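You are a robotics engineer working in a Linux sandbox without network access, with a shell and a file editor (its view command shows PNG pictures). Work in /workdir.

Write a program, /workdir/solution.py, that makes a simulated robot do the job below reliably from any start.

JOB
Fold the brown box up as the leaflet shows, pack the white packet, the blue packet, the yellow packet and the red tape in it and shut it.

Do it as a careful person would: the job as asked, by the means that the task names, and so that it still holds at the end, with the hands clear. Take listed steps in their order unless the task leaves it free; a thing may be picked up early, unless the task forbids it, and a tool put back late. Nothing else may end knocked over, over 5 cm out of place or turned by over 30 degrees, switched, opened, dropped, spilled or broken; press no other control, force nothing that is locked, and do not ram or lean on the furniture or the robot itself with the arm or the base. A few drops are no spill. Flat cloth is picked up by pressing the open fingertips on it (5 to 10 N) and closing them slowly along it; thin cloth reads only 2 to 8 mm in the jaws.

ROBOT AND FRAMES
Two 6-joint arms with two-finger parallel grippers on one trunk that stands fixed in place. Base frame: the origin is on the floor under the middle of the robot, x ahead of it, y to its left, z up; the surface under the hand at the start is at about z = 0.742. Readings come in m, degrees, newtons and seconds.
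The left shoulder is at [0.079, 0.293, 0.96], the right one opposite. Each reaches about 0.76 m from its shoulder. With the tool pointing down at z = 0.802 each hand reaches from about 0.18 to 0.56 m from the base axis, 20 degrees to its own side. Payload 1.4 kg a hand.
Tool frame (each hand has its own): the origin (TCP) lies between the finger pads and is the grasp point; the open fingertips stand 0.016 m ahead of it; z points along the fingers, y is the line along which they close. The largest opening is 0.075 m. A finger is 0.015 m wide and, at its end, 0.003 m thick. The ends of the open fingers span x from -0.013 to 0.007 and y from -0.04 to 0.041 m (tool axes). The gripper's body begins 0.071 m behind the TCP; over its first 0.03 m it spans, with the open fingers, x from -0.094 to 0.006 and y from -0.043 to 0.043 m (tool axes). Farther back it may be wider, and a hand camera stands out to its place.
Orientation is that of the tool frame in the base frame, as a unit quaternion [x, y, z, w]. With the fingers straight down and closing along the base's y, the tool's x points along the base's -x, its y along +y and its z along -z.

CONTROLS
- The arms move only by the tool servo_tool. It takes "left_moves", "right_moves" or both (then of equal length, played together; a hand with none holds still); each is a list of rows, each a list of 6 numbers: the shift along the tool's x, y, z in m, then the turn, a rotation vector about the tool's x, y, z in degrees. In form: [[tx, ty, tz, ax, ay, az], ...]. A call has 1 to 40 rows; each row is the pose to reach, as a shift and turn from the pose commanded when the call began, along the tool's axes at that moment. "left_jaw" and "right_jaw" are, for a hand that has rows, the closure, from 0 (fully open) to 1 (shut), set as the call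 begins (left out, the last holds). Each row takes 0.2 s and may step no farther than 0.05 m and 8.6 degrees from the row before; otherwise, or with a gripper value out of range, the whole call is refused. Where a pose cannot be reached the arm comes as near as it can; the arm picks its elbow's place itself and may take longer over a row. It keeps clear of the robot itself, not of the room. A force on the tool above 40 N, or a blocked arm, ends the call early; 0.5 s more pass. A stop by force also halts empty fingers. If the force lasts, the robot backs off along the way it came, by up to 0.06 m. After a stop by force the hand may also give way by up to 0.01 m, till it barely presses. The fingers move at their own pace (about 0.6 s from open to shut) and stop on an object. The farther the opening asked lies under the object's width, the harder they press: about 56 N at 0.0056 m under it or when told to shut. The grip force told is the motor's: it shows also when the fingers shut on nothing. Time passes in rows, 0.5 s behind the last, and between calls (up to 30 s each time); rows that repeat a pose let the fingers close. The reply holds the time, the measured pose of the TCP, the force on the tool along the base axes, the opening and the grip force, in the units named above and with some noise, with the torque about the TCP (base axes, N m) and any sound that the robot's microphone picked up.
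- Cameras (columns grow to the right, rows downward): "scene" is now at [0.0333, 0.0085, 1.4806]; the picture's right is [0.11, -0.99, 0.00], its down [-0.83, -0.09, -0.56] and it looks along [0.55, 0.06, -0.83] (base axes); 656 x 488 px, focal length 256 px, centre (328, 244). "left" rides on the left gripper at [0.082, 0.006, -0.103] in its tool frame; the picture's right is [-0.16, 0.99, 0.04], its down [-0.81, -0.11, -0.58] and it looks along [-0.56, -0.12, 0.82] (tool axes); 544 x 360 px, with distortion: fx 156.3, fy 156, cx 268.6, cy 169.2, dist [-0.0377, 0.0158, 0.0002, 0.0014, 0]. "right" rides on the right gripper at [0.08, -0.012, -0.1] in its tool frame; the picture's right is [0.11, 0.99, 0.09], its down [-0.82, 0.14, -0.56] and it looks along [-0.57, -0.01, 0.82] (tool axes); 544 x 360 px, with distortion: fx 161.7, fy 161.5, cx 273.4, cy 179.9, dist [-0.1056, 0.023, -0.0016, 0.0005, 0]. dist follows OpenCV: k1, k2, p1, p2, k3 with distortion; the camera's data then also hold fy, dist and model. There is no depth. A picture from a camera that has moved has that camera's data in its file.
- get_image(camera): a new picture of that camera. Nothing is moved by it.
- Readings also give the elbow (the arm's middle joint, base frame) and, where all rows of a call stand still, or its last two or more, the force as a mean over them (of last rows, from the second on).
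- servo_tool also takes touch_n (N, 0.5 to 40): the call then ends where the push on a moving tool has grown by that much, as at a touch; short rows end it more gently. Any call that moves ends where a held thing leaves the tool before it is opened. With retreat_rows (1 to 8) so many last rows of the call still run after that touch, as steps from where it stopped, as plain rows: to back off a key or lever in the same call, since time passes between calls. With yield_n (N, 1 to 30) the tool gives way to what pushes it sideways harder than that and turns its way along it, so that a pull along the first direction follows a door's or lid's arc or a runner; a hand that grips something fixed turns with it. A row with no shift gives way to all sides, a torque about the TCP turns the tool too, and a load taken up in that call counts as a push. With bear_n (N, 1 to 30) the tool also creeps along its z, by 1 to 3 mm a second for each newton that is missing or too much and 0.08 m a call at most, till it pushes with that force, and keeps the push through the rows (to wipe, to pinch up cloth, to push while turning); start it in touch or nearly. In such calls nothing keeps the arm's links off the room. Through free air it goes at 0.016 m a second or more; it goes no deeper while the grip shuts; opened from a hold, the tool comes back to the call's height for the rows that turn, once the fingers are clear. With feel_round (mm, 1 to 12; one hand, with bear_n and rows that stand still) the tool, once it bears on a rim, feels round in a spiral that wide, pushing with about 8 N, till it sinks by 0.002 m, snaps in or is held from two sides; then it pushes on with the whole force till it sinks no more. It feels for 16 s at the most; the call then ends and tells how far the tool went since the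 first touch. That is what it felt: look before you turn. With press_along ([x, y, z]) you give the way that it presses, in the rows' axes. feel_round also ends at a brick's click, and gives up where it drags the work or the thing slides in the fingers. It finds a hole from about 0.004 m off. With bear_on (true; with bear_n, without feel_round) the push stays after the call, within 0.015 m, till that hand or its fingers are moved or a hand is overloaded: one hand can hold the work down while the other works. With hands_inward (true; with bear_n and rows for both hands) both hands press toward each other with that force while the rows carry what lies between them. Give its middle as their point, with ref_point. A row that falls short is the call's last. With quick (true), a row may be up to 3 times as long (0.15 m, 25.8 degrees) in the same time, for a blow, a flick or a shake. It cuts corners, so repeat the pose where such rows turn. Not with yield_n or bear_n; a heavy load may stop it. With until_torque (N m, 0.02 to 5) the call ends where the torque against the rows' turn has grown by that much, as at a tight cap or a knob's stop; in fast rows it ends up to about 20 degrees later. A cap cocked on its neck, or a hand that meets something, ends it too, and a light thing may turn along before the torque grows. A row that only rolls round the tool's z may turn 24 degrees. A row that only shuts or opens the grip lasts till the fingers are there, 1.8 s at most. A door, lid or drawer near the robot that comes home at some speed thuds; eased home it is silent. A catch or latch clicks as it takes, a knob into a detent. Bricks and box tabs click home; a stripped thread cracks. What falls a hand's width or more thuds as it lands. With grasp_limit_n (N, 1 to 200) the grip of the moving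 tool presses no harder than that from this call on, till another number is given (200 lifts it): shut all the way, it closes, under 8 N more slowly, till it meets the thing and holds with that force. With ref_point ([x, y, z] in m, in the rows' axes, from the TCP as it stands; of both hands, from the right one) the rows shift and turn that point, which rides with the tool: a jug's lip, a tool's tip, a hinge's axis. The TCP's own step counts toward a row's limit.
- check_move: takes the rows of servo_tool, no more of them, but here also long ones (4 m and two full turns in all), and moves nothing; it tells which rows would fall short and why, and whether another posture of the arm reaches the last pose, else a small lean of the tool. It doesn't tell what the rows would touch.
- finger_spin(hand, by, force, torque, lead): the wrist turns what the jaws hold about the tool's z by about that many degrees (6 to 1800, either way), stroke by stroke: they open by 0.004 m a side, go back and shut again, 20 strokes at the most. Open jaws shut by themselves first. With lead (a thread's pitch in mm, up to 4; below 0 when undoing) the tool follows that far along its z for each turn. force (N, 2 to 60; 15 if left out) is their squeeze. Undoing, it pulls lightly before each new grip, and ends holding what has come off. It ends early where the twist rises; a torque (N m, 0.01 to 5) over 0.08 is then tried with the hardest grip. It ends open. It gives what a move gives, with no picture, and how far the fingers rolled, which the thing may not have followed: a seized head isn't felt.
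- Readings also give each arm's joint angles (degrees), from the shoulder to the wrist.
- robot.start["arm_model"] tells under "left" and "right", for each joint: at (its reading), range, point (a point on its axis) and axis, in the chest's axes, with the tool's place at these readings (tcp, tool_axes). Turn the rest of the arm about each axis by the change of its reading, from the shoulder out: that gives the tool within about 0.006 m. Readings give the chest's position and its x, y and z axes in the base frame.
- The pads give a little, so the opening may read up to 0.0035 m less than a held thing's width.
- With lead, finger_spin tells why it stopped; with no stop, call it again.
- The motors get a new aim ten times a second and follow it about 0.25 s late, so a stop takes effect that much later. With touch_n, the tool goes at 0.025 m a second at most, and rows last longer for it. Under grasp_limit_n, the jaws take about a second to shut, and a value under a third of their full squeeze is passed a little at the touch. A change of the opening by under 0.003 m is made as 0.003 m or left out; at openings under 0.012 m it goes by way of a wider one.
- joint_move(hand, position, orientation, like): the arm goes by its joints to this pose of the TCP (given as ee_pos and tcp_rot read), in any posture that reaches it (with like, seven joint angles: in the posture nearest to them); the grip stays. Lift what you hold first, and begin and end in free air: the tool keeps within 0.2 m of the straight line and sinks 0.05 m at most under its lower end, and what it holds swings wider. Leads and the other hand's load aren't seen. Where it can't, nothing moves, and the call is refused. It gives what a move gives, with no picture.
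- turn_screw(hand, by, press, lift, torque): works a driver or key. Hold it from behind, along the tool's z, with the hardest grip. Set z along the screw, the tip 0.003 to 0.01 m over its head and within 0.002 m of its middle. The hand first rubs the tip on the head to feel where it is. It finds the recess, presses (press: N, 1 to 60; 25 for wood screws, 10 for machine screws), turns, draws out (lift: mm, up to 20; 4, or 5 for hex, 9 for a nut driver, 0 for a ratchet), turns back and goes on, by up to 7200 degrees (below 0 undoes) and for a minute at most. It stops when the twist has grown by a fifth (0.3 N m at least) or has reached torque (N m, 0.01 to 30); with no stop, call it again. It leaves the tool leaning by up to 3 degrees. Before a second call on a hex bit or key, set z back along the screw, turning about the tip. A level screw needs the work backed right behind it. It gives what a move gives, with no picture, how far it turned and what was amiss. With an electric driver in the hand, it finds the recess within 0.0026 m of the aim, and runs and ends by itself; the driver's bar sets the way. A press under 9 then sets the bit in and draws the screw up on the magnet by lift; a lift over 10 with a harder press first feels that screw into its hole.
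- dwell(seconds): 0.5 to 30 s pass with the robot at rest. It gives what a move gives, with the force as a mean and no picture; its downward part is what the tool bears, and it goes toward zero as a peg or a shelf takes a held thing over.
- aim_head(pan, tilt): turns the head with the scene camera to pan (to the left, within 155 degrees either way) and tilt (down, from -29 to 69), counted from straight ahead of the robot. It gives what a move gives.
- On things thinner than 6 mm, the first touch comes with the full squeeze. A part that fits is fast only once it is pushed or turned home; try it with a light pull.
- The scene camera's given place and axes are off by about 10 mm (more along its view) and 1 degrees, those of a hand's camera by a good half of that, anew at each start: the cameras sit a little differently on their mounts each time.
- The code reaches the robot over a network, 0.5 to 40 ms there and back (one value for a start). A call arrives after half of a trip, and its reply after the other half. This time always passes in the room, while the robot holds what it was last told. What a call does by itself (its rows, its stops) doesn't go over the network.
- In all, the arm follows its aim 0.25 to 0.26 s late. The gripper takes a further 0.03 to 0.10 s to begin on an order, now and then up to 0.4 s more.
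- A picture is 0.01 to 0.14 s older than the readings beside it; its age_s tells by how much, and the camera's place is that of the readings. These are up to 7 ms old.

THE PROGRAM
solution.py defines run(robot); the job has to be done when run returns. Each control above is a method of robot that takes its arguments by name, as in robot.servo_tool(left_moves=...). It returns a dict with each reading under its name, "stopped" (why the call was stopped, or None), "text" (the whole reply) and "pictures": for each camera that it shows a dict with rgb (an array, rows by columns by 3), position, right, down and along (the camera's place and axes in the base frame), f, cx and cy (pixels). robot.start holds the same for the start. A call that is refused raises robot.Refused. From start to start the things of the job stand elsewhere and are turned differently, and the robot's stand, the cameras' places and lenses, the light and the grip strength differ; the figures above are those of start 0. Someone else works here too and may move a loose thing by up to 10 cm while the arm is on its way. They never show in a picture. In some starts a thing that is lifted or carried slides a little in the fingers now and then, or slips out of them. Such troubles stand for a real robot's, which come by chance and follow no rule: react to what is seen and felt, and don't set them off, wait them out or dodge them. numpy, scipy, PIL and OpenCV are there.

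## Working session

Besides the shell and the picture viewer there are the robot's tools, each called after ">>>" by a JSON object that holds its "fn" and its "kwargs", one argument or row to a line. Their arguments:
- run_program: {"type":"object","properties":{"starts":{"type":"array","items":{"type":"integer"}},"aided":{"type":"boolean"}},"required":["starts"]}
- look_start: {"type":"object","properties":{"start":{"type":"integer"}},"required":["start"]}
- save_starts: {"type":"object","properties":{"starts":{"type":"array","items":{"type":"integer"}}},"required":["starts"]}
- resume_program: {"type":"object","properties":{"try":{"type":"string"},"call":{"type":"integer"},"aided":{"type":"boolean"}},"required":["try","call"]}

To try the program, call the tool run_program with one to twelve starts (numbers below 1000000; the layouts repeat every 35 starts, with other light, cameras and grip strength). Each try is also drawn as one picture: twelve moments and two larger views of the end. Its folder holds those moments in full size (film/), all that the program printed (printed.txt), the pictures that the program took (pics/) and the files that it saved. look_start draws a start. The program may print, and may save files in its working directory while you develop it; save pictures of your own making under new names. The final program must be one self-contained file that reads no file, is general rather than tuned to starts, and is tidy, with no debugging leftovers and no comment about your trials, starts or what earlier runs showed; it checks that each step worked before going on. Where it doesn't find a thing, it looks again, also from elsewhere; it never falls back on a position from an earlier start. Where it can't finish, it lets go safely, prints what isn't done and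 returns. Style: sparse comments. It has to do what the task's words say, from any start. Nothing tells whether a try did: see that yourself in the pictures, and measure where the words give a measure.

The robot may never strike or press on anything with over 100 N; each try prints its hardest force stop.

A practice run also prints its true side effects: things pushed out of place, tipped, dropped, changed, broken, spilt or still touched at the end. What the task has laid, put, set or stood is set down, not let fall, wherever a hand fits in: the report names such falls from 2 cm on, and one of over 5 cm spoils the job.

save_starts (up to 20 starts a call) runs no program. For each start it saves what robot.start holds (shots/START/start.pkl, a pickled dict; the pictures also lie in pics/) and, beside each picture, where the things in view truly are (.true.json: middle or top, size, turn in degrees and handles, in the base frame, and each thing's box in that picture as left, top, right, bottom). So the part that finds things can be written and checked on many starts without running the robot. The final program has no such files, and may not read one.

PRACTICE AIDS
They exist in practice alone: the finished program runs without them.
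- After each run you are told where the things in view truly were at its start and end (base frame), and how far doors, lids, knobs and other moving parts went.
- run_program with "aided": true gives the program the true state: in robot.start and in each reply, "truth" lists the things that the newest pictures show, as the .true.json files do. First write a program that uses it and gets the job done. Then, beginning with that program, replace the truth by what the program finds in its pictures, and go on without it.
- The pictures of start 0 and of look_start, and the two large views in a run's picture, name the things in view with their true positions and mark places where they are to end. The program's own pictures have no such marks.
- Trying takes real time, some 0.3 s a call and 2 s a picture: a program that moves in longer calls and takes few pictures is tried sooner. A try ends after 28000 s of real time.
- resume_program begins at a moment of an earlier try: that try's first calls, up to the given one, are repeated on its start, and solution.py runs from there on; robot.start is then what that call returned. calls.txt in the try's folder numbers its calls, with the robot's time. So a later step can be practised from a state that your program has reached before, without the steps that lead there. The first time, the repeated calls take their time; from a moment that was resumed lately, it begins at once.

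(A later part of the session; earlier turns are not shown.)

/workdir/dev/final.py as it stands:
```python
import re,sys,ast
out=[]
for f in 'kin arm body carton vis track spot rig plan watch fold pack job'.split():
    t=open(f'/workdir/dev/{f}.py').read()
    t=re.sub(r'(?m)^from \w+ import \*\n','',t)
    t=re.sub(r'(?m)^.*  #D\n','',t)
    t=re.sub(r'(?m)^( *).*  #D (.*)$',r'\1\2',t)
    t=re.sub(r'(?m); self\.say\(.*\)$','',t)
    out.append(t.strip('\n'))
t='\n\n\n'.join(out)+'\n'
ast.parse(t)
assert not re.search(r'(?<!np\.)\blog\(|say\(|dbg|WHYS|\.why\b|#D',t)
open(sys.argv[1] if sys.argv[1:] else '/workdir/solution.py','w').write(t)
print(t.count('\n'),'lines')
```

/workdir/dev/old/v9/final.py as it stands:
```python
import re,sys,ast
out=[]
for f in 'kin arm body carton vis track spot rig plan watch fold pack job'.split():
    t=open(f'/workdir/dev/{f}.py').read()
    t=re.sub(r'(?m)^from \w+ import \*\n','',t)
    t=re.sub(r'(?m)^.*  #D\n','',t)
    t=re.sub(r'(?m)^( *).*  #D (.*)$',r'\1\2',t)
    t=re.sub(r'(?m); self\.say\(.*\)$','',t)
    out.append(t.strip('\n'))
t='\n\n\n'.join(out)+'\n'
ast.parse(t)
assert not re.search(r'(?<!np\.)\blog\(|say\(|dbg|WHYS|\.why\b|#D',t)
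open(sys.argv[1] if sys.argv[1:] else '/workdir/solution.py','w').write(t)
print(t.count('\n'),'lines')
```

```bash
cd /workdir/dev; cat ends.py; ls /workdir | head -50; ls /workdir/view 2>/dev/null | head
```

```text
import sys,glob,os,json,cv2,numpy as np
tiles=[]
for d in sorted(glob.glob(f'/workdir/runs/{sys.argv[1]}_*')):
    fs=sorted(glob.glob(d+'/pics/*scene.png'),key=lambda f:int(os.path.basename(f).split('_')[0])); row=[]
    for f in (fs[-6],fs[-1]):
        p=json.load(open(f[:-3]+'json')); q=np.array([.45,0.0,.77])-p['position']; u,v=(int(p[c]+p['f']*(q@p[a])/(q@p['along'])) for c,a in(('cx','right'),('cy','down')))
        row.append(cv2.resize(cv2.imread(f)[v-56:v+56,u-80:u+64],None,fx=2.25,fy=2.25,interpolation=cv2.INTER_CUBIC))
    t=np.hstack(row); cv2.putText(t,d.split('start')[-1],(4,20),0,.7,(0,255,255),2); tiles.append(t)
tiles+=[0*t]*(len(tiles)%2)
cv2.imwrite('/workdir/view/a.png',np.vstack([np.hstack(tiles[k:k+2]) for k in range(0,len(tiles),2)]))
dev
pics
runs
shots
solution.py
start0
view
a.png
b.png
c.png
```

```bash
cd /workdir/dev; rm -f ../view/a.png; python3 ends.py 120; mkdir -p old/v10; cp *.py old/v10/; python3 final.py; python3 lint.py; grep -n "def project" -A4 *.py | head -30; grep -n "self.force" *.py | head
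```

```text
2413 lines
unused def project 451
unused attr force 126
unused attr force 950
undefined ['trouble']
long [(678, 154), (796, 157), (850, 160), (894, 153), (929, 161), (1475, 152), (1490, 153), (1616, 185), (1750, 151), (1942, 172), (1943, 161), (1959, 156)]
vis.py:53:    def project(self, points):
vis.py-54-        return self.pixels(apply(invert(self.pose), points))
vis.py-55-
vis.py-56-    def shows(self, local, border=4):
vis.py-57-        pixels = self.pixels(local)
arm.py:36:        self.opening, self.force = 0.075, np.zeros(3)
```

View /workdir/view/a.png

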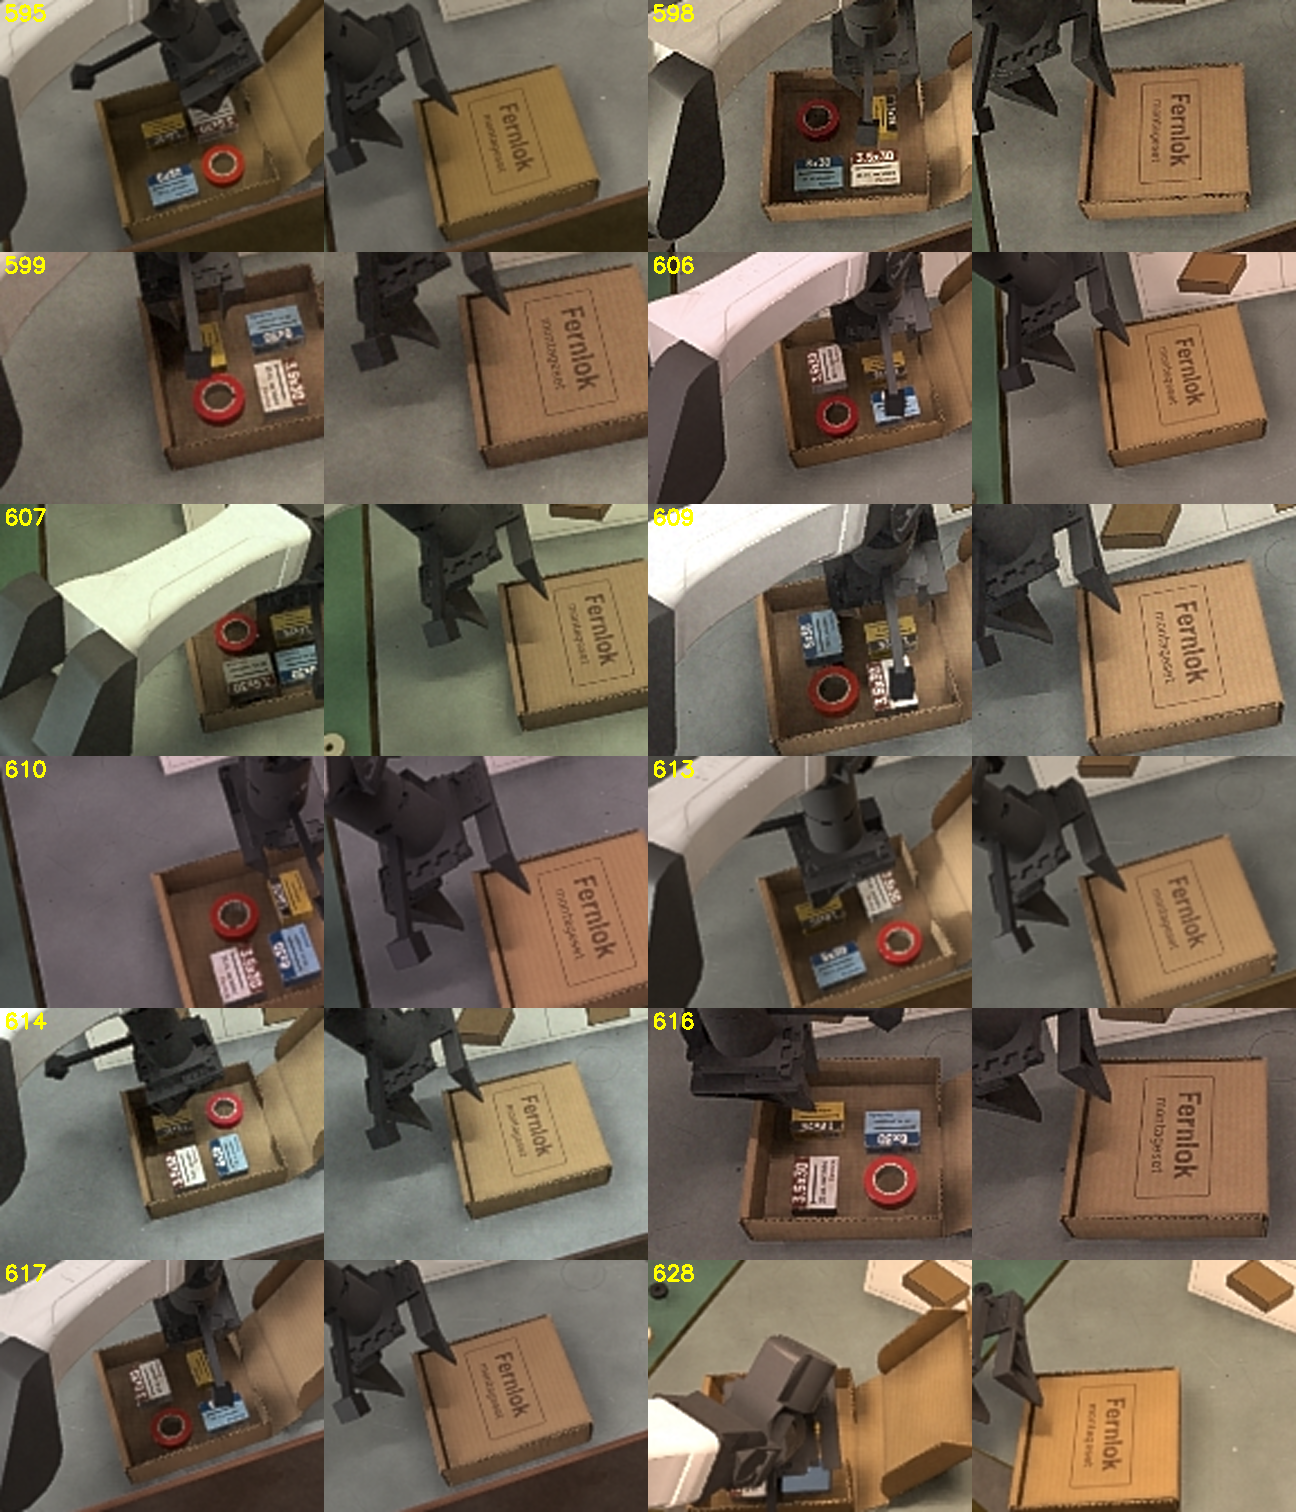

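```bash
cd /workdir; sed -n 1,620p solution.py
```

```text
import heapq
from contextlib import suppress
from copy import copy
from functools import lru_cache, partial
from itertools import islice, product
from types import SimpleNamespace

import cv2
import numpy as np
from scipy import ndimage
from scipy.optimize import least_squares
from scipy.spatial import ConvexHull, KDTree
from scipy.spatial.distance import cdist
from scipy.spatial.transform import Rotation

MM = 0.001
EX, EY, UP = np.eye(3)


class Failed(Exception):
    pass


class NoWay(Failed):
    pass


class Setback(Failed):
    pass


# ---------------------------------------------------------------- geometry


def unit(v):
    v = np.asarray(v, float)
    return v / np.maximum(np.linalg.norm(v, axis=-1, keepdims=True), 1e-12)


def sind(degrees):
    return np.sin(np.radians(degrees))


def cosd(degrees):
    return np.cos(np.radians(degrees))


def turn(vector):
    """Rotation matrix of a rotation vector in degrees."""
    return cv2.Rodrigues(np.radians(np.asarray(vector, float)))[0]


def turn_vector(matrix):
    return Rotation.from_matrix(matrix).as_rotvec(degrees=True)


def frame(position=(0, 0, 0), axes=np.eye(3)):
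    pose = np.eye(4)
    pose[:3, :3], pose[:3, 3] = axes, position
    return pose


def invert(pose):
    return frame(-pose[:3, :3].T @ pose[:3, 3], pose[:3, :3].T)


def apply(pose, points):
    return np.asarray(points, float) @ pose[:3, :3].T + pose[:3, 3]


def about(point, axis, degrees):
    """The motion that turns about a line."""
    axes = turn(np.asarray(axis, float) * degrees)
    return frame(point - axes @ point, axes)


def nudge(six):
    """A small motion, from three shifts in mm and three turns in degrees."""
    return frame(np.asarray(six[:3]) * MM, turn(six[3:6]))


def blend(a, b, share):
    spin = turn_vector(a[:3, :3].T @ b[:3, :3])
    return frame(a[:3, 3] + share * (b[:3, 3] - a[:3, 3]), a[:3, :3] @ turn(share * spin))


def gap(a, b):
    """Distance (m) and angle (degrees) between two poses."""
    cosine = (np.trace(a[:3, :3].T @ b[:3, :3]) - 1) / 2
    return np.linalg.norm(a[:3, 3] - b[:3, 3]), np.degrees(np.arccos(np.clip(cosine, -1, 1)))


# ---------------------------------------------------------------- arms

JOINTS = [0, 1, 3, 4, 5, 6]
SQUARE = np.array([0.0, 0.0, 90.0, 90.0, 90.0, 0.0])
STRAIGHTEST = 32.0
DOWN = np.diag([-1.0, 1.0, -1.0])
TIP = frame([0, 0, 0.016])
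SAG = np.array([0, 0.07, 0.02, 0.5, 0.5, 0.5])  # degrees per N m
SOFTNESS = np.degrees(1 / np.array([80.0, 80, 80, 10, 10, 10]))
FRICTION = np.array([0.17, 0.38, 0.26, 0.2, 0.2, 0.2])  # degrees of lag


class Arm:
    """One arm with its calibration. Its poses are those of the point between the fingertips."""

    def __init__(self, name, model, chest):
        self.name = name
        self.range = np.array(model["range"])[JOINTS]
        self.range[2, 0] = STRAIGHTEST
        self.points, self.axes = [], []
        pose = frame(chest)
        for j, angle in zip(JOINTS, SQUARE):
            point, axis = np.array(model["point"][j]), unit(model["axis"][j])
            self.points.append(apply(pose, point))
            self.axes.append(np.round(pose[:3, :3] @ axis))
            pose = pose @ about(point, axis, angle - model["at"][j])
        tool_axes = np.round(pose[:3, :3] @ np.array(model["tool_axes"]).T)
        self.tool = frame(apply(pose, model["tcp"]), tool_axes) @ TIP
        self.wrist = np.array([*self.points[3][:2], self.points[4][2]])
        self.offsets, self.foot, self.mount = np.zeros(6), np.eye(4), np.eye(4)
        self.shift = np.zeros(3)
        self.aim = self.read = self.goal = None
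        self.push, self.lead = np.zeros(6), np.zeros(6)
        self.opening, self.force = 0.075, np.zeros(3)

    def links(self, angles):
        poses, pose = [], np.eye(4)
        for point, axis, angle in zip(self.points, self.axes, angles - SQUARE):
            pose = pose @ about(point, axis, angle)
            poses.append(pose)
        return poses

    def forward(self, angles):
        return self.links(angles)[-1] @ self.tool

    def inverse(self, pose):
        """Joint angles for a pose, and their least distance from a limit."""
        foot, shoulder, elbow, fore = self.points[:4]
        motion = pose @ invert(self.tool)
        wrist = apply(motion, self.wrist) - foot
        heading = np.arctan2(wrist[1], wrist[0])
        m = turn(-np.degrees(heading) * UP) @ motion[:3, :3]
        pitch, roll = np.arctan2(m[0, 2], m[2, 2]), np.arctan2(m[1, 0], m[1, 1])
        lean = -np.arcsin(np.clip(m[1, 2], -1, 1))
        drop = fore[2] - self.wrist[2]
        out = np.hypot(*wrist[:2]) + drop * np.sin(pitch) - (shoulder - foot)[0]
        high = wrist[2] + drop * np.cos(pitch) - (shoulder - foot)[2]
        upper, lower = np.linalg.norm(elbow - shoulder), np.linalg.norm(fore - elbow)
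        cosine = (out ** 2 + high ** 2 - upper ** 2 - lower ** 2) / (2 * upper * lower)
        bend = np.arccos(np.clip(cosine, -1, 1))
        first = np.arctan2(out, high) - np.arctan2(lower * np.sin(bend), upper + lower * np.cos(bend))
        second = bend + np.arctan2((fore - elbow)[2], (fore - elbow)[0])
        angles = np.degrees([heading * self.axes[0][2], first, second, np.pi + pitch - first - second,
                             np.pi / 2 + lean * self.axes[4][0], roll * self.axes[5][2]])
        return angles, self.margin(angles) - 200 * max(cosine - 1, 0)

    def margin(self, angles):
        return min(np.min(angles - self.range[:, 0]), np.min(self.range[:, 1] - angles))

    def steadiness(self, angles):
        """Small near the singular postures of the shoulder and the wrist, where the readings' error is irregular."""
        return np.linalg.norm((apply(self.links(angles)[3], self.wrist) - self.points[0])[:2]) * sind(angles[4])

    def sag(self, angles):
        links, p = self.links(angles), self.points
        middles = [p[0], (p[1] + p[2]) / 2, (p[2] + p[3]) / 2, p[3] + [0.02, 0, -0.05], self.wrist,
                   self.wrist + [-0.01, 0, -0.08]]
        weights = 9.8 * np.array([0, 1.4, 1.0, 0.45, 0.35, 0.6])
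        places = np.array([apply(link, middle) for link, middle in zip(links, middles)])
        torques = np.zeros(6)
        for j, link in enumerate(links):
            lever, axis = weights[j:] @ (places[j:] - apply(link, p[j])), link[:3, :3] @ self.axes[j]
            torques[j] = lever[0] * axis[1] - lever[1] * axis[0]
        return SAG * torques

    def base(self, angles):
        """The readings' error as a whole. Its shift dwindles as the arm gets straight."""
        outward = abs(self.shift @ turn(angles[0] * self.axes[0])[:, 0]) / MM
        return frame(self.shift * min(1, 0.415 * max(angles[2] - 14, 1) / max(outward, 0.1))) @ self.foot

    def to_true(self, read, push=np.zeros(6)):
        angles = self.inverse(read)[0]
        give = SAG * self.torques(angles, push) if np.any(push) else 0
        return self.base(angles) @ self.forward(angles + self.offsets + self.sag(angles) - give)

    def solve(self, pose):
        """The links' true angles for a pose, and their distance from a limit."""
        angles = self.inverse(frame(-self.shift) @ pose)[0]
        for _ in range(2):
            angles, margin = self.inverse(invert(self.base(angles)) @ pose)
        return angles, min(margin, self.margin(angles - self.offsets))

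    def torques(self, angles, push):
        links = self.links(angles)
        tip = (links[-1] @ self.tool)[:3, 3]
        return np.array([(np.cross(tip - apply(link, point), push[:3]) + push[3:]) @ link[:3, :3] @ axis
                         for link, point, axis in zip(links, self.points, self.axes)])

    def motors(self, pose, push=np.zeros(6)):
        """The motors' angles for a pose, and what must be added to them to push with a force."""
        angles = self.solve(pose)[0]
        give = self.torques(angles, push) * (SOFTNESS + SAG) if np.any(push) else 0
        return angles - self.offsets - self.sag(angles), give

    def lack(self):
        """The push that the fingertips lack to be at their goal."""
        angles = self.solve(self.goal)[0]
        levers = np.array([self.torques(angles, way) for way in np.eye(6)[:3]])
        return np.r_[np.linalg.solve(levers * np.radians(SOFTNESS) @ levers.T, (self.goal - self.pose)[:3, 3]), 0, 0, 0]

    @property
    def pose(self):
        return self.to_true(self.read, self.push)


# ---------------------------------------------------------------- the robot's shape


def corners(xs, ys, zs):
    return np.array([[x, y, z] for x in xs for y in ys for z in zs], float)


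FINGER = np.vstack([corners((-7.5, 7.5), (0, 3), [0]), corners((-60, 7.5), (0, 22), [-72])]) * MM
PALM = corners((-94, 7), (-48, 48), (-87, -112)) * MM
KNUCKLE = np.vstack([corners((-44, 7.5), (0, 17), [-48]), corners((-90, 7.5), (0, 26), (-70, -87))]) * MM
CAMERA = np.vstack([corners((66, 100), (-20, 20), (-104, -140)), corners([0], (-12, 12), (-125, -150))]) * MM
TRUNK = np.array([[[-0.1, -0.43, 0.79], [0.152, 0.43, 0.862]], [[-0.1, -0.06, 0.86], [0.06, 0.06, 1.6]]] +
                 [[[-0.02, y - 0.06, 0.86], [0.125, y + 0.06, 0.99]] for y in (-0.293, 0.293)])


class Solid:
    def __init__(self, points):
        self.points, self.planes = points, np.unique(ConvexHull(points).equations.round(6), axis=0)

    def distance(self, points):
        return np.min((points @ self.planes[:, :3].T + self.planes[:, 3]).max(1), initial=1)


JAW_PARTS, HAND_PARTS = [Solid(FINGER), Solid(KNUCKLE)], [Solid(PALM), Solid(CAMERA)]


class Shape:
    """An arm in one posture: its hand as convex solids, the rest as a chain of balls."""

    RADII = np.r_[[0.042] * 7, [0.04] * 7, [0.036] * 6]

    def __init__(self, arm, angles, opening, base=np.eye(4)):
        links = base @ np.array(arm.links(angles))
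        self.pose, self.opening = links[5] @ arm.tool, opening
        shoulder, elbow, fore = (apply(links[j], arm.points[j]) for j in (1, 2, 3))
        wrist, palm = apply(links[3], arm.wrist), apply(self.pose, [-0.044, 0, -0.135])
        self.balls = np.vstack([np.linspace(shoulder, elbow, 7),
                                np.linspace(apply(links[2], arm.points[2] + [0.03, 0, 0.055]), fore, 7),
                                np.linspace(wrist, palm, 3), apply(links[3], arm.wrist + [[0, 0, 0.035], [0.035, 0, 0], [0.03, 0, 0.04]])])
        jaw = np.vstack([FINGER, KNUCKLE]) + EY * opening / 2
        self.corners = apply(self.pose, np.vstack([jaw[:4], jaw[:4] * [1, -1, 1], jaw[4:], jaw[4:] * [1, -1, 1], PALM, CAMERA]))

    def bodies(self):
        """Convex bodies that cover the arm."""
        cube = corners((-1, 1), (-1, 1), (-1, 1)) * 0.034
        jaws = [(part + EY * self.opening / 2) * [1, sign, 1] for part in (FINGER, KNUCKLE) for sign in (1, -1)]
        return [apply(self.pose, part) for part in (*jaws, PALM, CAMERA)] + \
            [np.vstack([self.balls[a] + cube, self.balls[b] + cube]) for a, b in ((0, 6), (6, 7), (7, 13), (13, 19), (18, 19), (17, 16))]

    def distance(self, points, fingers=True):
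        local = apply(invert(self.pose), points)
        local = local[np.linalg.norm(local - [0, 0, -0.08], axis=1) < 0.18]
        folded = np.c_[local[:, 0], np.abs(local[:, 1]) - self.opening / 2, local[:, 2]]
        folded = folded[fingers | (folded[:, 1] > MM)]
        return min(*(part.distance(local) for part in HAND_PARTS), *(part.distance(folded) for part in JAW_PARTS[not fingers:]),
                   np.min(cdist(points, self.balls) - self.RADII, initial=1))

    def from_trunk(self):
        points = np.vstack([self.corners, self.balls[10:]])[:, None]
        away = np.linalg.norm(points - np.clip(points, TRUNK[:, 0], TRUNK[:, 1]), axis=2).min(1)
        return np.min(away - np.r_[np.zeros(len(self.corners)), self.RADII[10:]])

    def from_arm(self, other):
        return min(self.distance(other.corners), other.distance(self.corners),
                   self.distance(other.balls) - 0.04, other.distance(self.balls) - 0.04)


# ---------------------------------------------------------------- the box

CARD = 3.0


def mirrored(half):
    return np.vstack([half, (np.array(half) * [-1, 1])[::-1]])


def rim(polygon, step=5):
    """Points (mm) along a counter-clockwise polygon, with the directions of its edges."""
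    points, ways = [], []
    for a, b in zip(polygon, np.roll(polygon, -1, 0)):
        count = int(np.linalg.norm(b - a) / step)
        for k in range(count if count > 1 else 0):
            points.append([*(a + (b - a) * (k + 0.5) / count), 0])
            ways.append([*unit(b - a), 0])
    return np.array(points), np.array(ways)


class Panel:
    """A part of the blank, in mm as it lies flat. Its hinge's frame has x along the crease and y out into the panel."""

    def __init__(self, parent, crease, out, outline):
        self.parent, self.outline = parent, np.array(outline, float)
        self.hinge = frame(np.r_[crease, 0] * MM, np.stack([np.cross(out, UP), out, UP], 1))
        self.length = np.max((self.outline - crease) @ out[:2])
        edges = np.roll(self.outline, -1, 0) - self.outline
        normals = unit(edges[:, ::-1] * [1, -1])
        self.lines = np.c_[normals, -(normals * self.outline).sum(1)]
        grid = corners(*(np.arange(a, b, 12) for a, b in zip(self.outline.min(0), self.outline.max(0))), [0])
        self.points = np.vstack([rim(self.outline, 8)[0], np.c_[self.outline, 0 * edges[:, 0]],
                                 grid[self.outside(grid) < -5]]) * MM

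    @lru_cache(4096)
    def turned(self, angle):
        return about(self.hinge[:3, 3], self.hinge[:3, 0], angle)

    def outside(self, points):
        return (points[..., :2] @ self.lines[:, :2].T + self.lines[:, 2]).max(-1)


def cut_blank():
    panels = {
        "floor": Panel(None, (0, 0), EY, mirrored([[91.5, -96.6], [91.5, 96.6]])),
        "front wall": Panel("floor", (0, -96.6), -EY, mirrored([[93, -147.7], [93, -96.6]])),
        "wall top": Panel("front wall", (0, -147.7), -EY, mirrored([[88.7, -154.3], [88.7, -147.7]])),
        "inner wall": Panel("wall top", (0, -154.3), -EY, mirrored([[86.3, -205], [88.7, -154.3]])),
        "back wall": Panel("floor", (0, 96.6), EY, mirrored([[92, 96.6], [92, 147.6]])),
        "lid": Panel("back wall", (0, 147.6), EY, mirrored([[87.5, 147.6], [87.5, 330]])),
        "flap": Panel("lid", (0, 330), EY, mirrored([[83.5, 330], [71, 373]]))}
    for side, sign in (("right ", 1), ("left ", -1)):
        for name, parent, crease, out, outline in (
                ("side", "floor", (91.5, 0), EX, [[91.5, -93], [142.5, -93], [142.5, 93], [91.5, 93]]),
                ("front ear", side + "side", (118, -93), -EY, [[94.5, -154.5], [130, -154.5], [141, -133], [141, -93], [94.5, -93]]),
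                ("back ear", side + "side", (118, 93), EY, [[94.5, 93], [141, 93], [141, 131], [130, 151], [94.5, 151]]),
                ("wing", "lid", (87.5, 253), EX, [[87.5, 152], [100, 157], [112, 168], [122, 182], [131, 200], [131, 307], [87.5, 323]])):
            flip = np.array([sign, 1])
            panels[side + name] = Panel(parent, crease * flip, out * [sign, 1, 1], (outline * flip)[::sign])
    return panels


PANELS = cut_blank()


class Carton:
    """The box: the pose of its floor and the angles of its creases."""

    def __init__(self, pose, angles=None):
        self.pose, self.angles, self.frames = pose, {**dict.fromkeys(PANELS, 0.0), **(angles or {})}, {None: pose}
        for name, panel in PANELS.items():
            self.frames[name] = self.frames[panel.parent] @ panel.turned(self.angles[name])

    def bent(self, angles):
        return Carton(self.pose, {**self.angles, **angles})

    def moved(self, motion):
        return Carton(motion @ self.pose, self.angles)

    def crease(self, name):
        """A panel's hinge, length and angle. The wall's top counts to both the walls that it joins."""
        panel = PANELS["wall top" if name == "inner wall" else name]
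        hinge = self.frames[panel.parent] @ panel.hinge
        last, reach = ("wall top", 8) if name == "front wall" else (name, PANELS[name].length)
        edge = apply(invert(hinge) @ self.frames[last] @ PANELS[last].hinge, reach * MM * EY) / MM
        return hinge, np.hypot(*edge[1:]), np.degrees(np.arctan2(-edge[1], edge[2])) + 90

    def cloud(self, names=PANELS):
        return np.vstack([np.zeros((0, 3))] + [apply(self.frames[name], PANELS[name].points) for name in names])


def family(name):
    """A panel with those that hang on it."""
    return {name}.union(*(family(child) for child, panel in PANELS.items() if panel.parent == name))


# ---------------------------------------------------------------- the things to pack

SIZES = {"white packet": (58, 46, 22), "blue packet": (58, 42, 21), "yellow packet": (55, 36, 20), "red tape": (54, 54, 19)}


class Thing:
    """A packet or the tape. Its pose is that of the middle of its underside."""

    def __init__(self, name, pose, size=None):
        self.name, self.pose, self.size = name, pose, np.array(SIZES[name] if size is None else size, float)
        self.round = self.size[0] == self.size[1]
        spokes = np.arange(0, 360, 30) if self.round else np.arange(45, 360, 90)
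        self.outline = np.c_[cosd(spokes), sind(spokes)] * self.size[:2] / (2 if self.round else np.sqrt(2))
        edge = np.vstack([rim(self.outline)[0], np.c_[self.outline, 0 * spokes]])
        self.cloud = apply(pose, np.vstack([edge * share + self.size[2] * level * UP for share, level in ((1, 0.4), (1, 1), (0.5, 1))]) * MM)

    def moved(self, motion):
        return Thing(self.name, motion @ self.pose, self.size)


# ---------------------------------------------------------------- pictures


class View:
    """A picture with its camera."""

    def __init__(self, picture):
        self.rgb = np.asarray(picture["rgb"], np.float32)
        self.focal = np.array([picture["f"], picture.get("fy", picture["f"])])
        self.centre = np.array([picture["cx"], picture["cy"]]) - 0.5
        self.dist = np.array(picture.get("dist", np.zeros(5)), float)
        u, _, v = np.linalg.svd(np.stack([picture["right"], picture["down"], picture["along"]], 1))
        self.given = self.pose = frame(picture["position"], u @ v)
        self.arm = self.angles = None
        self.hidden = np.zeros(self.rgb.shape[:2], np.uint8)

    @property
    def camera(self):
        return self.arm.name if self.arm else "scene"

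    @property
    def shrink(self):
        return 2 if self.arm else 1

    def placed(self, head, play=0):
        """The camera's true pose."""
        arm = self.arm
        if arm is None:
            return self.given @ head
        return arm.base(self.angles) @ arm.forward(self.angles + arm.offsets + play) @ arm.bracket @ arm.mount

    def hide(self, body, margin=5):
        """Masks a convex body, given in the camera's frame."""
        ahead = body[np.hypot(body[:, 0], body[:, 1]) < 3 * body[:, 2]]
        if len(ahead) > 2:
            hull = cv2.convexHull(self.pixels(ahead).astype(np.int32))
            cv2.fillConvexPoly(self.hidden, hull, 1)
            cv2.polylines(self.hidden, [hull], True, 1, margin * (3 if self.arm else 1))

    def pixels(self, local):
        depth = np.maximum(local[..., 2], 1e-3)
        if not self.dist.any():
            return np.float32(self.centre) + np.float32(self.focal) * local[..., :2] / depth[..., None]
        x, y = local[..., 0] / depth, local[..., 1] / depth
        k1, k2, p1, p2, k3 = self.dist
        r = np.minimum(x * x + y * y, 9)
        scale = 1 + r * (k1 + r * (k2 + r * k3))
        return self.centre + self.focal * np.stack([x * scale + 2 * p1 * x * y + p2 * (r + 2 * x * x),
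                                                    y * scale + 2 * p2 * x * y + p1 * (r + 2 * y * y)], -1)

    def project(self, points):
        return self.pixels(apply(invert(self.pose), points))

    def shows(self, local, border=4):
        pixels = self.pixels(local)
        framed = np.all((pixels > border) & (pixels < np.array(self.rgb.shape[1::-1]) - border), -1)
        return framed & (local[..., 2] > 0.02) & (np.hypot(local[..., 0], local[..., 1]) < 2 * local[..., 2])


def sample(image, pixels):
    pixels = np.asarray(pixels, np.float32)
    if pixels.ndim == 2:
        return sample(image, pixels[None])[0]
    return cv2.remap(image, pixels[..., 0], pixels[..., 1], cv2.INTER_LINEAR, borderMode=cv2.BORDER_REPLICATE)


OUTLINE = mirrored([
    [32, -205], [34, -208], [66, -208], [68, -205], [86.3, -205], [88.7, -154.5], [130, -154.5], [141, -133],
    [141, -93], [142.5, -93], [142.5, 93], [141, 93], [141, 131], [130, 151], [88, 152], [100, 157], [112, 168],
    [122, 182], [131, 200], [131, 307], [88, 323], [83.5, 330], [71, 373]])
LEAFLET = mirrored([[210, 0], [210, 307]])
STAND = frame(axes=turn(-90 * UP) @ turn(59.7 * EX))
TABLE = np.array([[0, -408], [545, -408], [545, 408], [0, 408]], float)


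def seek(view, feature, outline, pose, spans, inset=np.eye(4)):
    """The pose within spans (mm, mm, degrees) at which a feature best falls off across an outline."""
    points, ways = rim(outline, 14)
    feature = np.where(view.hidden, np.nan, cv2.GaussianBlur(feature, (0, 0), 0.7)).astype(np.float32)

    def scan(pose, spans, step):
        margin = np.cross(UP, ways) * max(step, 4)
        pairs = apply(inset, np.vstack([points + margin, points - margin]) * MM)
        shifts = corners(*(np.arange(-span, span + 1, step) for span in spans[:2]), [0]) * MM
        seen, found = invert(view.pose) @ pose, []
        for yaw in np.arange(-spans[2], spans[2] + 0.01, step / 3):
            spin = about(pairs.mean(0), UP, yaw)
            local = np.float32(shifts @ seen[:3, :3].T)[:, None] + np.float32(apply(seen @ spin, pairs))
            scores = np.nan_to_num(np.tanh(np.subtract(*np.hsplit(sample(feature, view.pixels(local)), 2)))).mean(1)
            found.append((pose @ frame(shifts[scores.argmax()]) @ spin, scores.max()))
        return sorted(found, key=lambda entry: -entry[1])

    closer = [scan(rough, (20, 20, 4), 4)[0] for rough, _ in scan(pose, spans, min(9, spans[0] / 10))[:10]]
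    return scan(max(closer, key=lambda entry: entry[1])[0], (6, 6, 1.5), 1.5)[0][0]


def trace_blank(view, box, reaches):
    """Fits the flat blank's outline. Gives its pose in the camera's frame with the covariance, or None."""
    pose = invert(view.pose) @ box
    inner = apply(pose, [[x, y, 0] for x in np.linspace(-0.06, 0.06, 9) for y in np.linspace(-0.15, 0.3, 30)])
    if view.shows(inner).sum() < 20:
        return None
    colours = sample(view.rgb, view.pixels(inner[view.shows(inner)]))
    card = np.median(colours[colours.sum(1) >= 0.6 * np.percentile(colours.sum(1), 85)], 0)
    warmth = (view.rgb[..., 0] - view.rgb[..., 2]) / max(card[0] - card[2], 20)
    points, ways = rim(OUTLINE)
    points = (points + 1.5 * UP) * MM
    for reach in reaches:
        local = apply(pose, points)
        pixels = view.pixels(local)
        along = unit(view.pixels(apply(pose, points + ways * MM)) - pixels)
        normals = along[:, ::-1] * [-1, 1]
        steps = np.arange(-reach - 2, reach + 2.1, 0.5)
        lines = pixels[:, None] + steps[:, None] * normals[:, None]
        profile = sum(sample(warmth, lines + k * along[:, None]) for k in (-1, 0, 1)) / 3
        fall = -2 * ndimage.gaussian_filter1d(profile, 1.5, axis=1, order=1)
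        peak, row = fall[:, 4:-4].argmax(1) + 4, np.arange(len(points))
        before, top, after = fall[row, peak - 1], fall[row, peak], fall[row, peak + 1]
        shift = steps[peak] + 0.25 * np.clip((before - after) / (before - 2 * top + after - 1e-9), -2, 2)
        found = pixels + shift[:, None] * normals
        good = view.shows(local) & (top > 0.1) & (top >= before) & (top >= after) & (sample(view.hidden, found) == 0)
        if good.sum() < 60:
            return None
        trace = points[good], found[good], normals[good]
        fit = least_squares(lambda x: np.r_[misfit(view, nudge(x) @ pose, trace), x[:3] * reach * 0.03],
                            np.zeros(6), loss="cauchy", f_scale=max(reach / 6, 0.4))
        pose = nudge(fit.x) @ pose
    close = np.abs(misfit(view, pose, trace)) < 0.7
    if close.sum() < max(60, 0.6 * (view.shows(local) & (sample(view.hidden, pixels) == 0)).sum()):
        return None
    slopes = np.stack([misfit(view, nudge(0.1 * e) @ pose, trace) - misfit(view, pose, trace) for e in np.eye(6)], 1)
    return pose, np.linalg.inv(100 * slopes[close].T @ slopes[close])


def misfit(view, pose, trace):
    points, found, normals = trace
    return ((view.pixels(apply(pose, points)) - found) * normals).sum(1)


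def six(pose):
    return np.r_[pose[:3, 3] / MM, turn_vector(pose[:3, :3])]


PLAY = np.array([0.12, 0.06, 0.06, 0.15, 0.15, 0.2])


def calibrate(arms, box, traced):
    """Fits the arms' errors, the cameras' mounts and the blank's pose to the traced views."""
    arm_spread = [0.6, 0.6, 0.5, 3, 2, 4, 3, 4, 9, 0.4, 0.3, 0.3, 20, 20, 10, 0.3, 0.6, 0.05]
    spread = np.array(2 * arm_spread + [8, 8, 18, 1, 1, 1] + [40, 40, 15, 5])

    weights = []
    for view, (_, doubt) in traced:
        still = view.placed(np.eye(4))
        moves = np.array([six(invert(view.placed(np.eye(4), play)) @ still) for play in np.diag(PLAY)])
        weights.append(np.linalg.cholesky(np.linalg.inv(doubt + moves.T @ moves)).T)

    def misses(x):
        x = x * spread
        for arm, part in zip(arms, (x[:18], x[18:36])):
            foot = frame(arm.points[0] - 0.03 * UP)
            arm.offsets, arm.mount, arm.shift = part[:6], nudge(part[6:12]), part[12:15] * MM
            arm.foot = foot @ frame(axes=turn(part[15:] - 0.65 * EY)) @ invert(foot)
        head, place = nudge(x[36:42]), box @ nudge([*x[42:45], 0, 0, x[45]])
        return head, place, np.array([weight @ six(invert(view.placed(head)) @ place @ invert(seen))
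                                      for weight, (view, (seen, _)) in zip(weights, traced)])

    def residuals(x):
        seen, homes = misses(x)[2].ravel(), [frame([0.35, arm.points[0][1], 0.85], DOWN) for arm in arms]
        return np.concatenate([seen, x] + [(arm.to_true(home) - home)[:3, 3] / 0.006 for arm, home in zip(arms, homes)])

    x = least_squares(residuals, np.zeros(len(spread)), loss="soft_l1", f_scale=3).x
    return misses(x)


# ---------------------------------------------------------------- following the box

NAMES = list(PANELS)


def blank_edges():
    """Points along the panels' edges with their directions, their panels and whether they lie on a crease."""
    rows = []
    for k, (name, panel) in enumerate(PANELS.items()):
        points, ways = rim(panel.outline, 6)
        creases = np.abs(apply(invert(panel.hinge), points * MM)[:, 1]) < 0.1 * MM * (k > 0)
        own = np.all([child.outside(points) > 0.1 for child in PANELS.values() if child.parent == name] + [points[:, 2] == 0], 0)
        points[(points[:, 1] < -204) & (np.abs(np.abs(points[:, 0]) - 50) < 17), 1] -= 3  # the tabs
        rows.append(np.c_[points * MM, ways, k + 0 * creases, creases][own])
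    rows = np.vstack(rows)
    return rows[:, :3], rows[:, 3:6], rows[:, 6].astype(int), rows[:, 7] > 0


RIMS, RIM_WAYS, OWNERS, CREASES = blank_edges()
LINES = np.array([np.resize(panel.lines, (7, 3)) for panel in PANELS.values()], np.float32)
BORDERS = [np.vstack([np.linspace(a, b, int(np.linalg.norm(b - a) / 40) + 1, False) for a, b in zip(line, np.roll(line, -1, 0))])
           for line in (np.pad(panel.outline, ((0, 0), (0, 1))) for panel in PANELS.values())]


def edges(view, box, thickness=CARD):
    """The pixels and normals of the box's edge points, and how long a stretch of the picture each stands for."""
    frames = np.float32(invert(view.pose) @ np.array([box.frames[name] for name in PANELS]))
    axes, origins = frames[:, :3, :3], frames[:, :3, 3]
    eyes = -np.einsum("ki,kij->kj", origins, axes)
    toward = eyes[OWNERS] - RIMS
    rim_seen = toward[:, 0] * RIM_WAYS[:, 1] > toward[:, 1] * RIM_WAYS[:, 0]
    face = np.sign(toward[:, 2]) * np.where(rim_seen & ~CREASES, -1, 1)
    points = np.einsum("nij,nj->ni", axes[OWNERS], np.float32(RIMS + face[:, None] * UP * thickness / 2 * MM)) + origins[OWNERS]
    rays = points @ axes
    panels, rows = np.nonzero((rays[..., 2] + eyes[:, None, 2]) * np.sign(eyes[:, None, 2]) < -0.002)
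    hits = (eyes[panels, :2] - rays[panels, rows, :2] * (eyes[panels, 2] / rays[panels, rows, 2])[:, None]) / MM
    lines, pixels = LINES[panels], view.pixels(points)
    seen = (~CREASES | (np.array(list(box.angles.values()))[OWNERS] > 25)) & view.shows(points) & (sample(view.hidden, pixels) == 0)
    seen[rows[(lines[..., 0] * hits[:, :1] + lines[..., 1] * hits[:, 1:] + lines[..., 2]).max(1) < 1]] = False
    along = view.pixels(points + np.einsum("nij,nj->ni", axes[OWNERS], np.float32(RIM_WAYS * MM))) - pixels
    return pixels, unit(along)[:, ::-1] * [-1, 1], seen * np.minimum(6 * np.hypot(*along.T) / view.shrink, 3)


def altered(box, names, change):
    """The box shifted (mm), turned about its middle and with some of its creases bent on (degrees)."""
```

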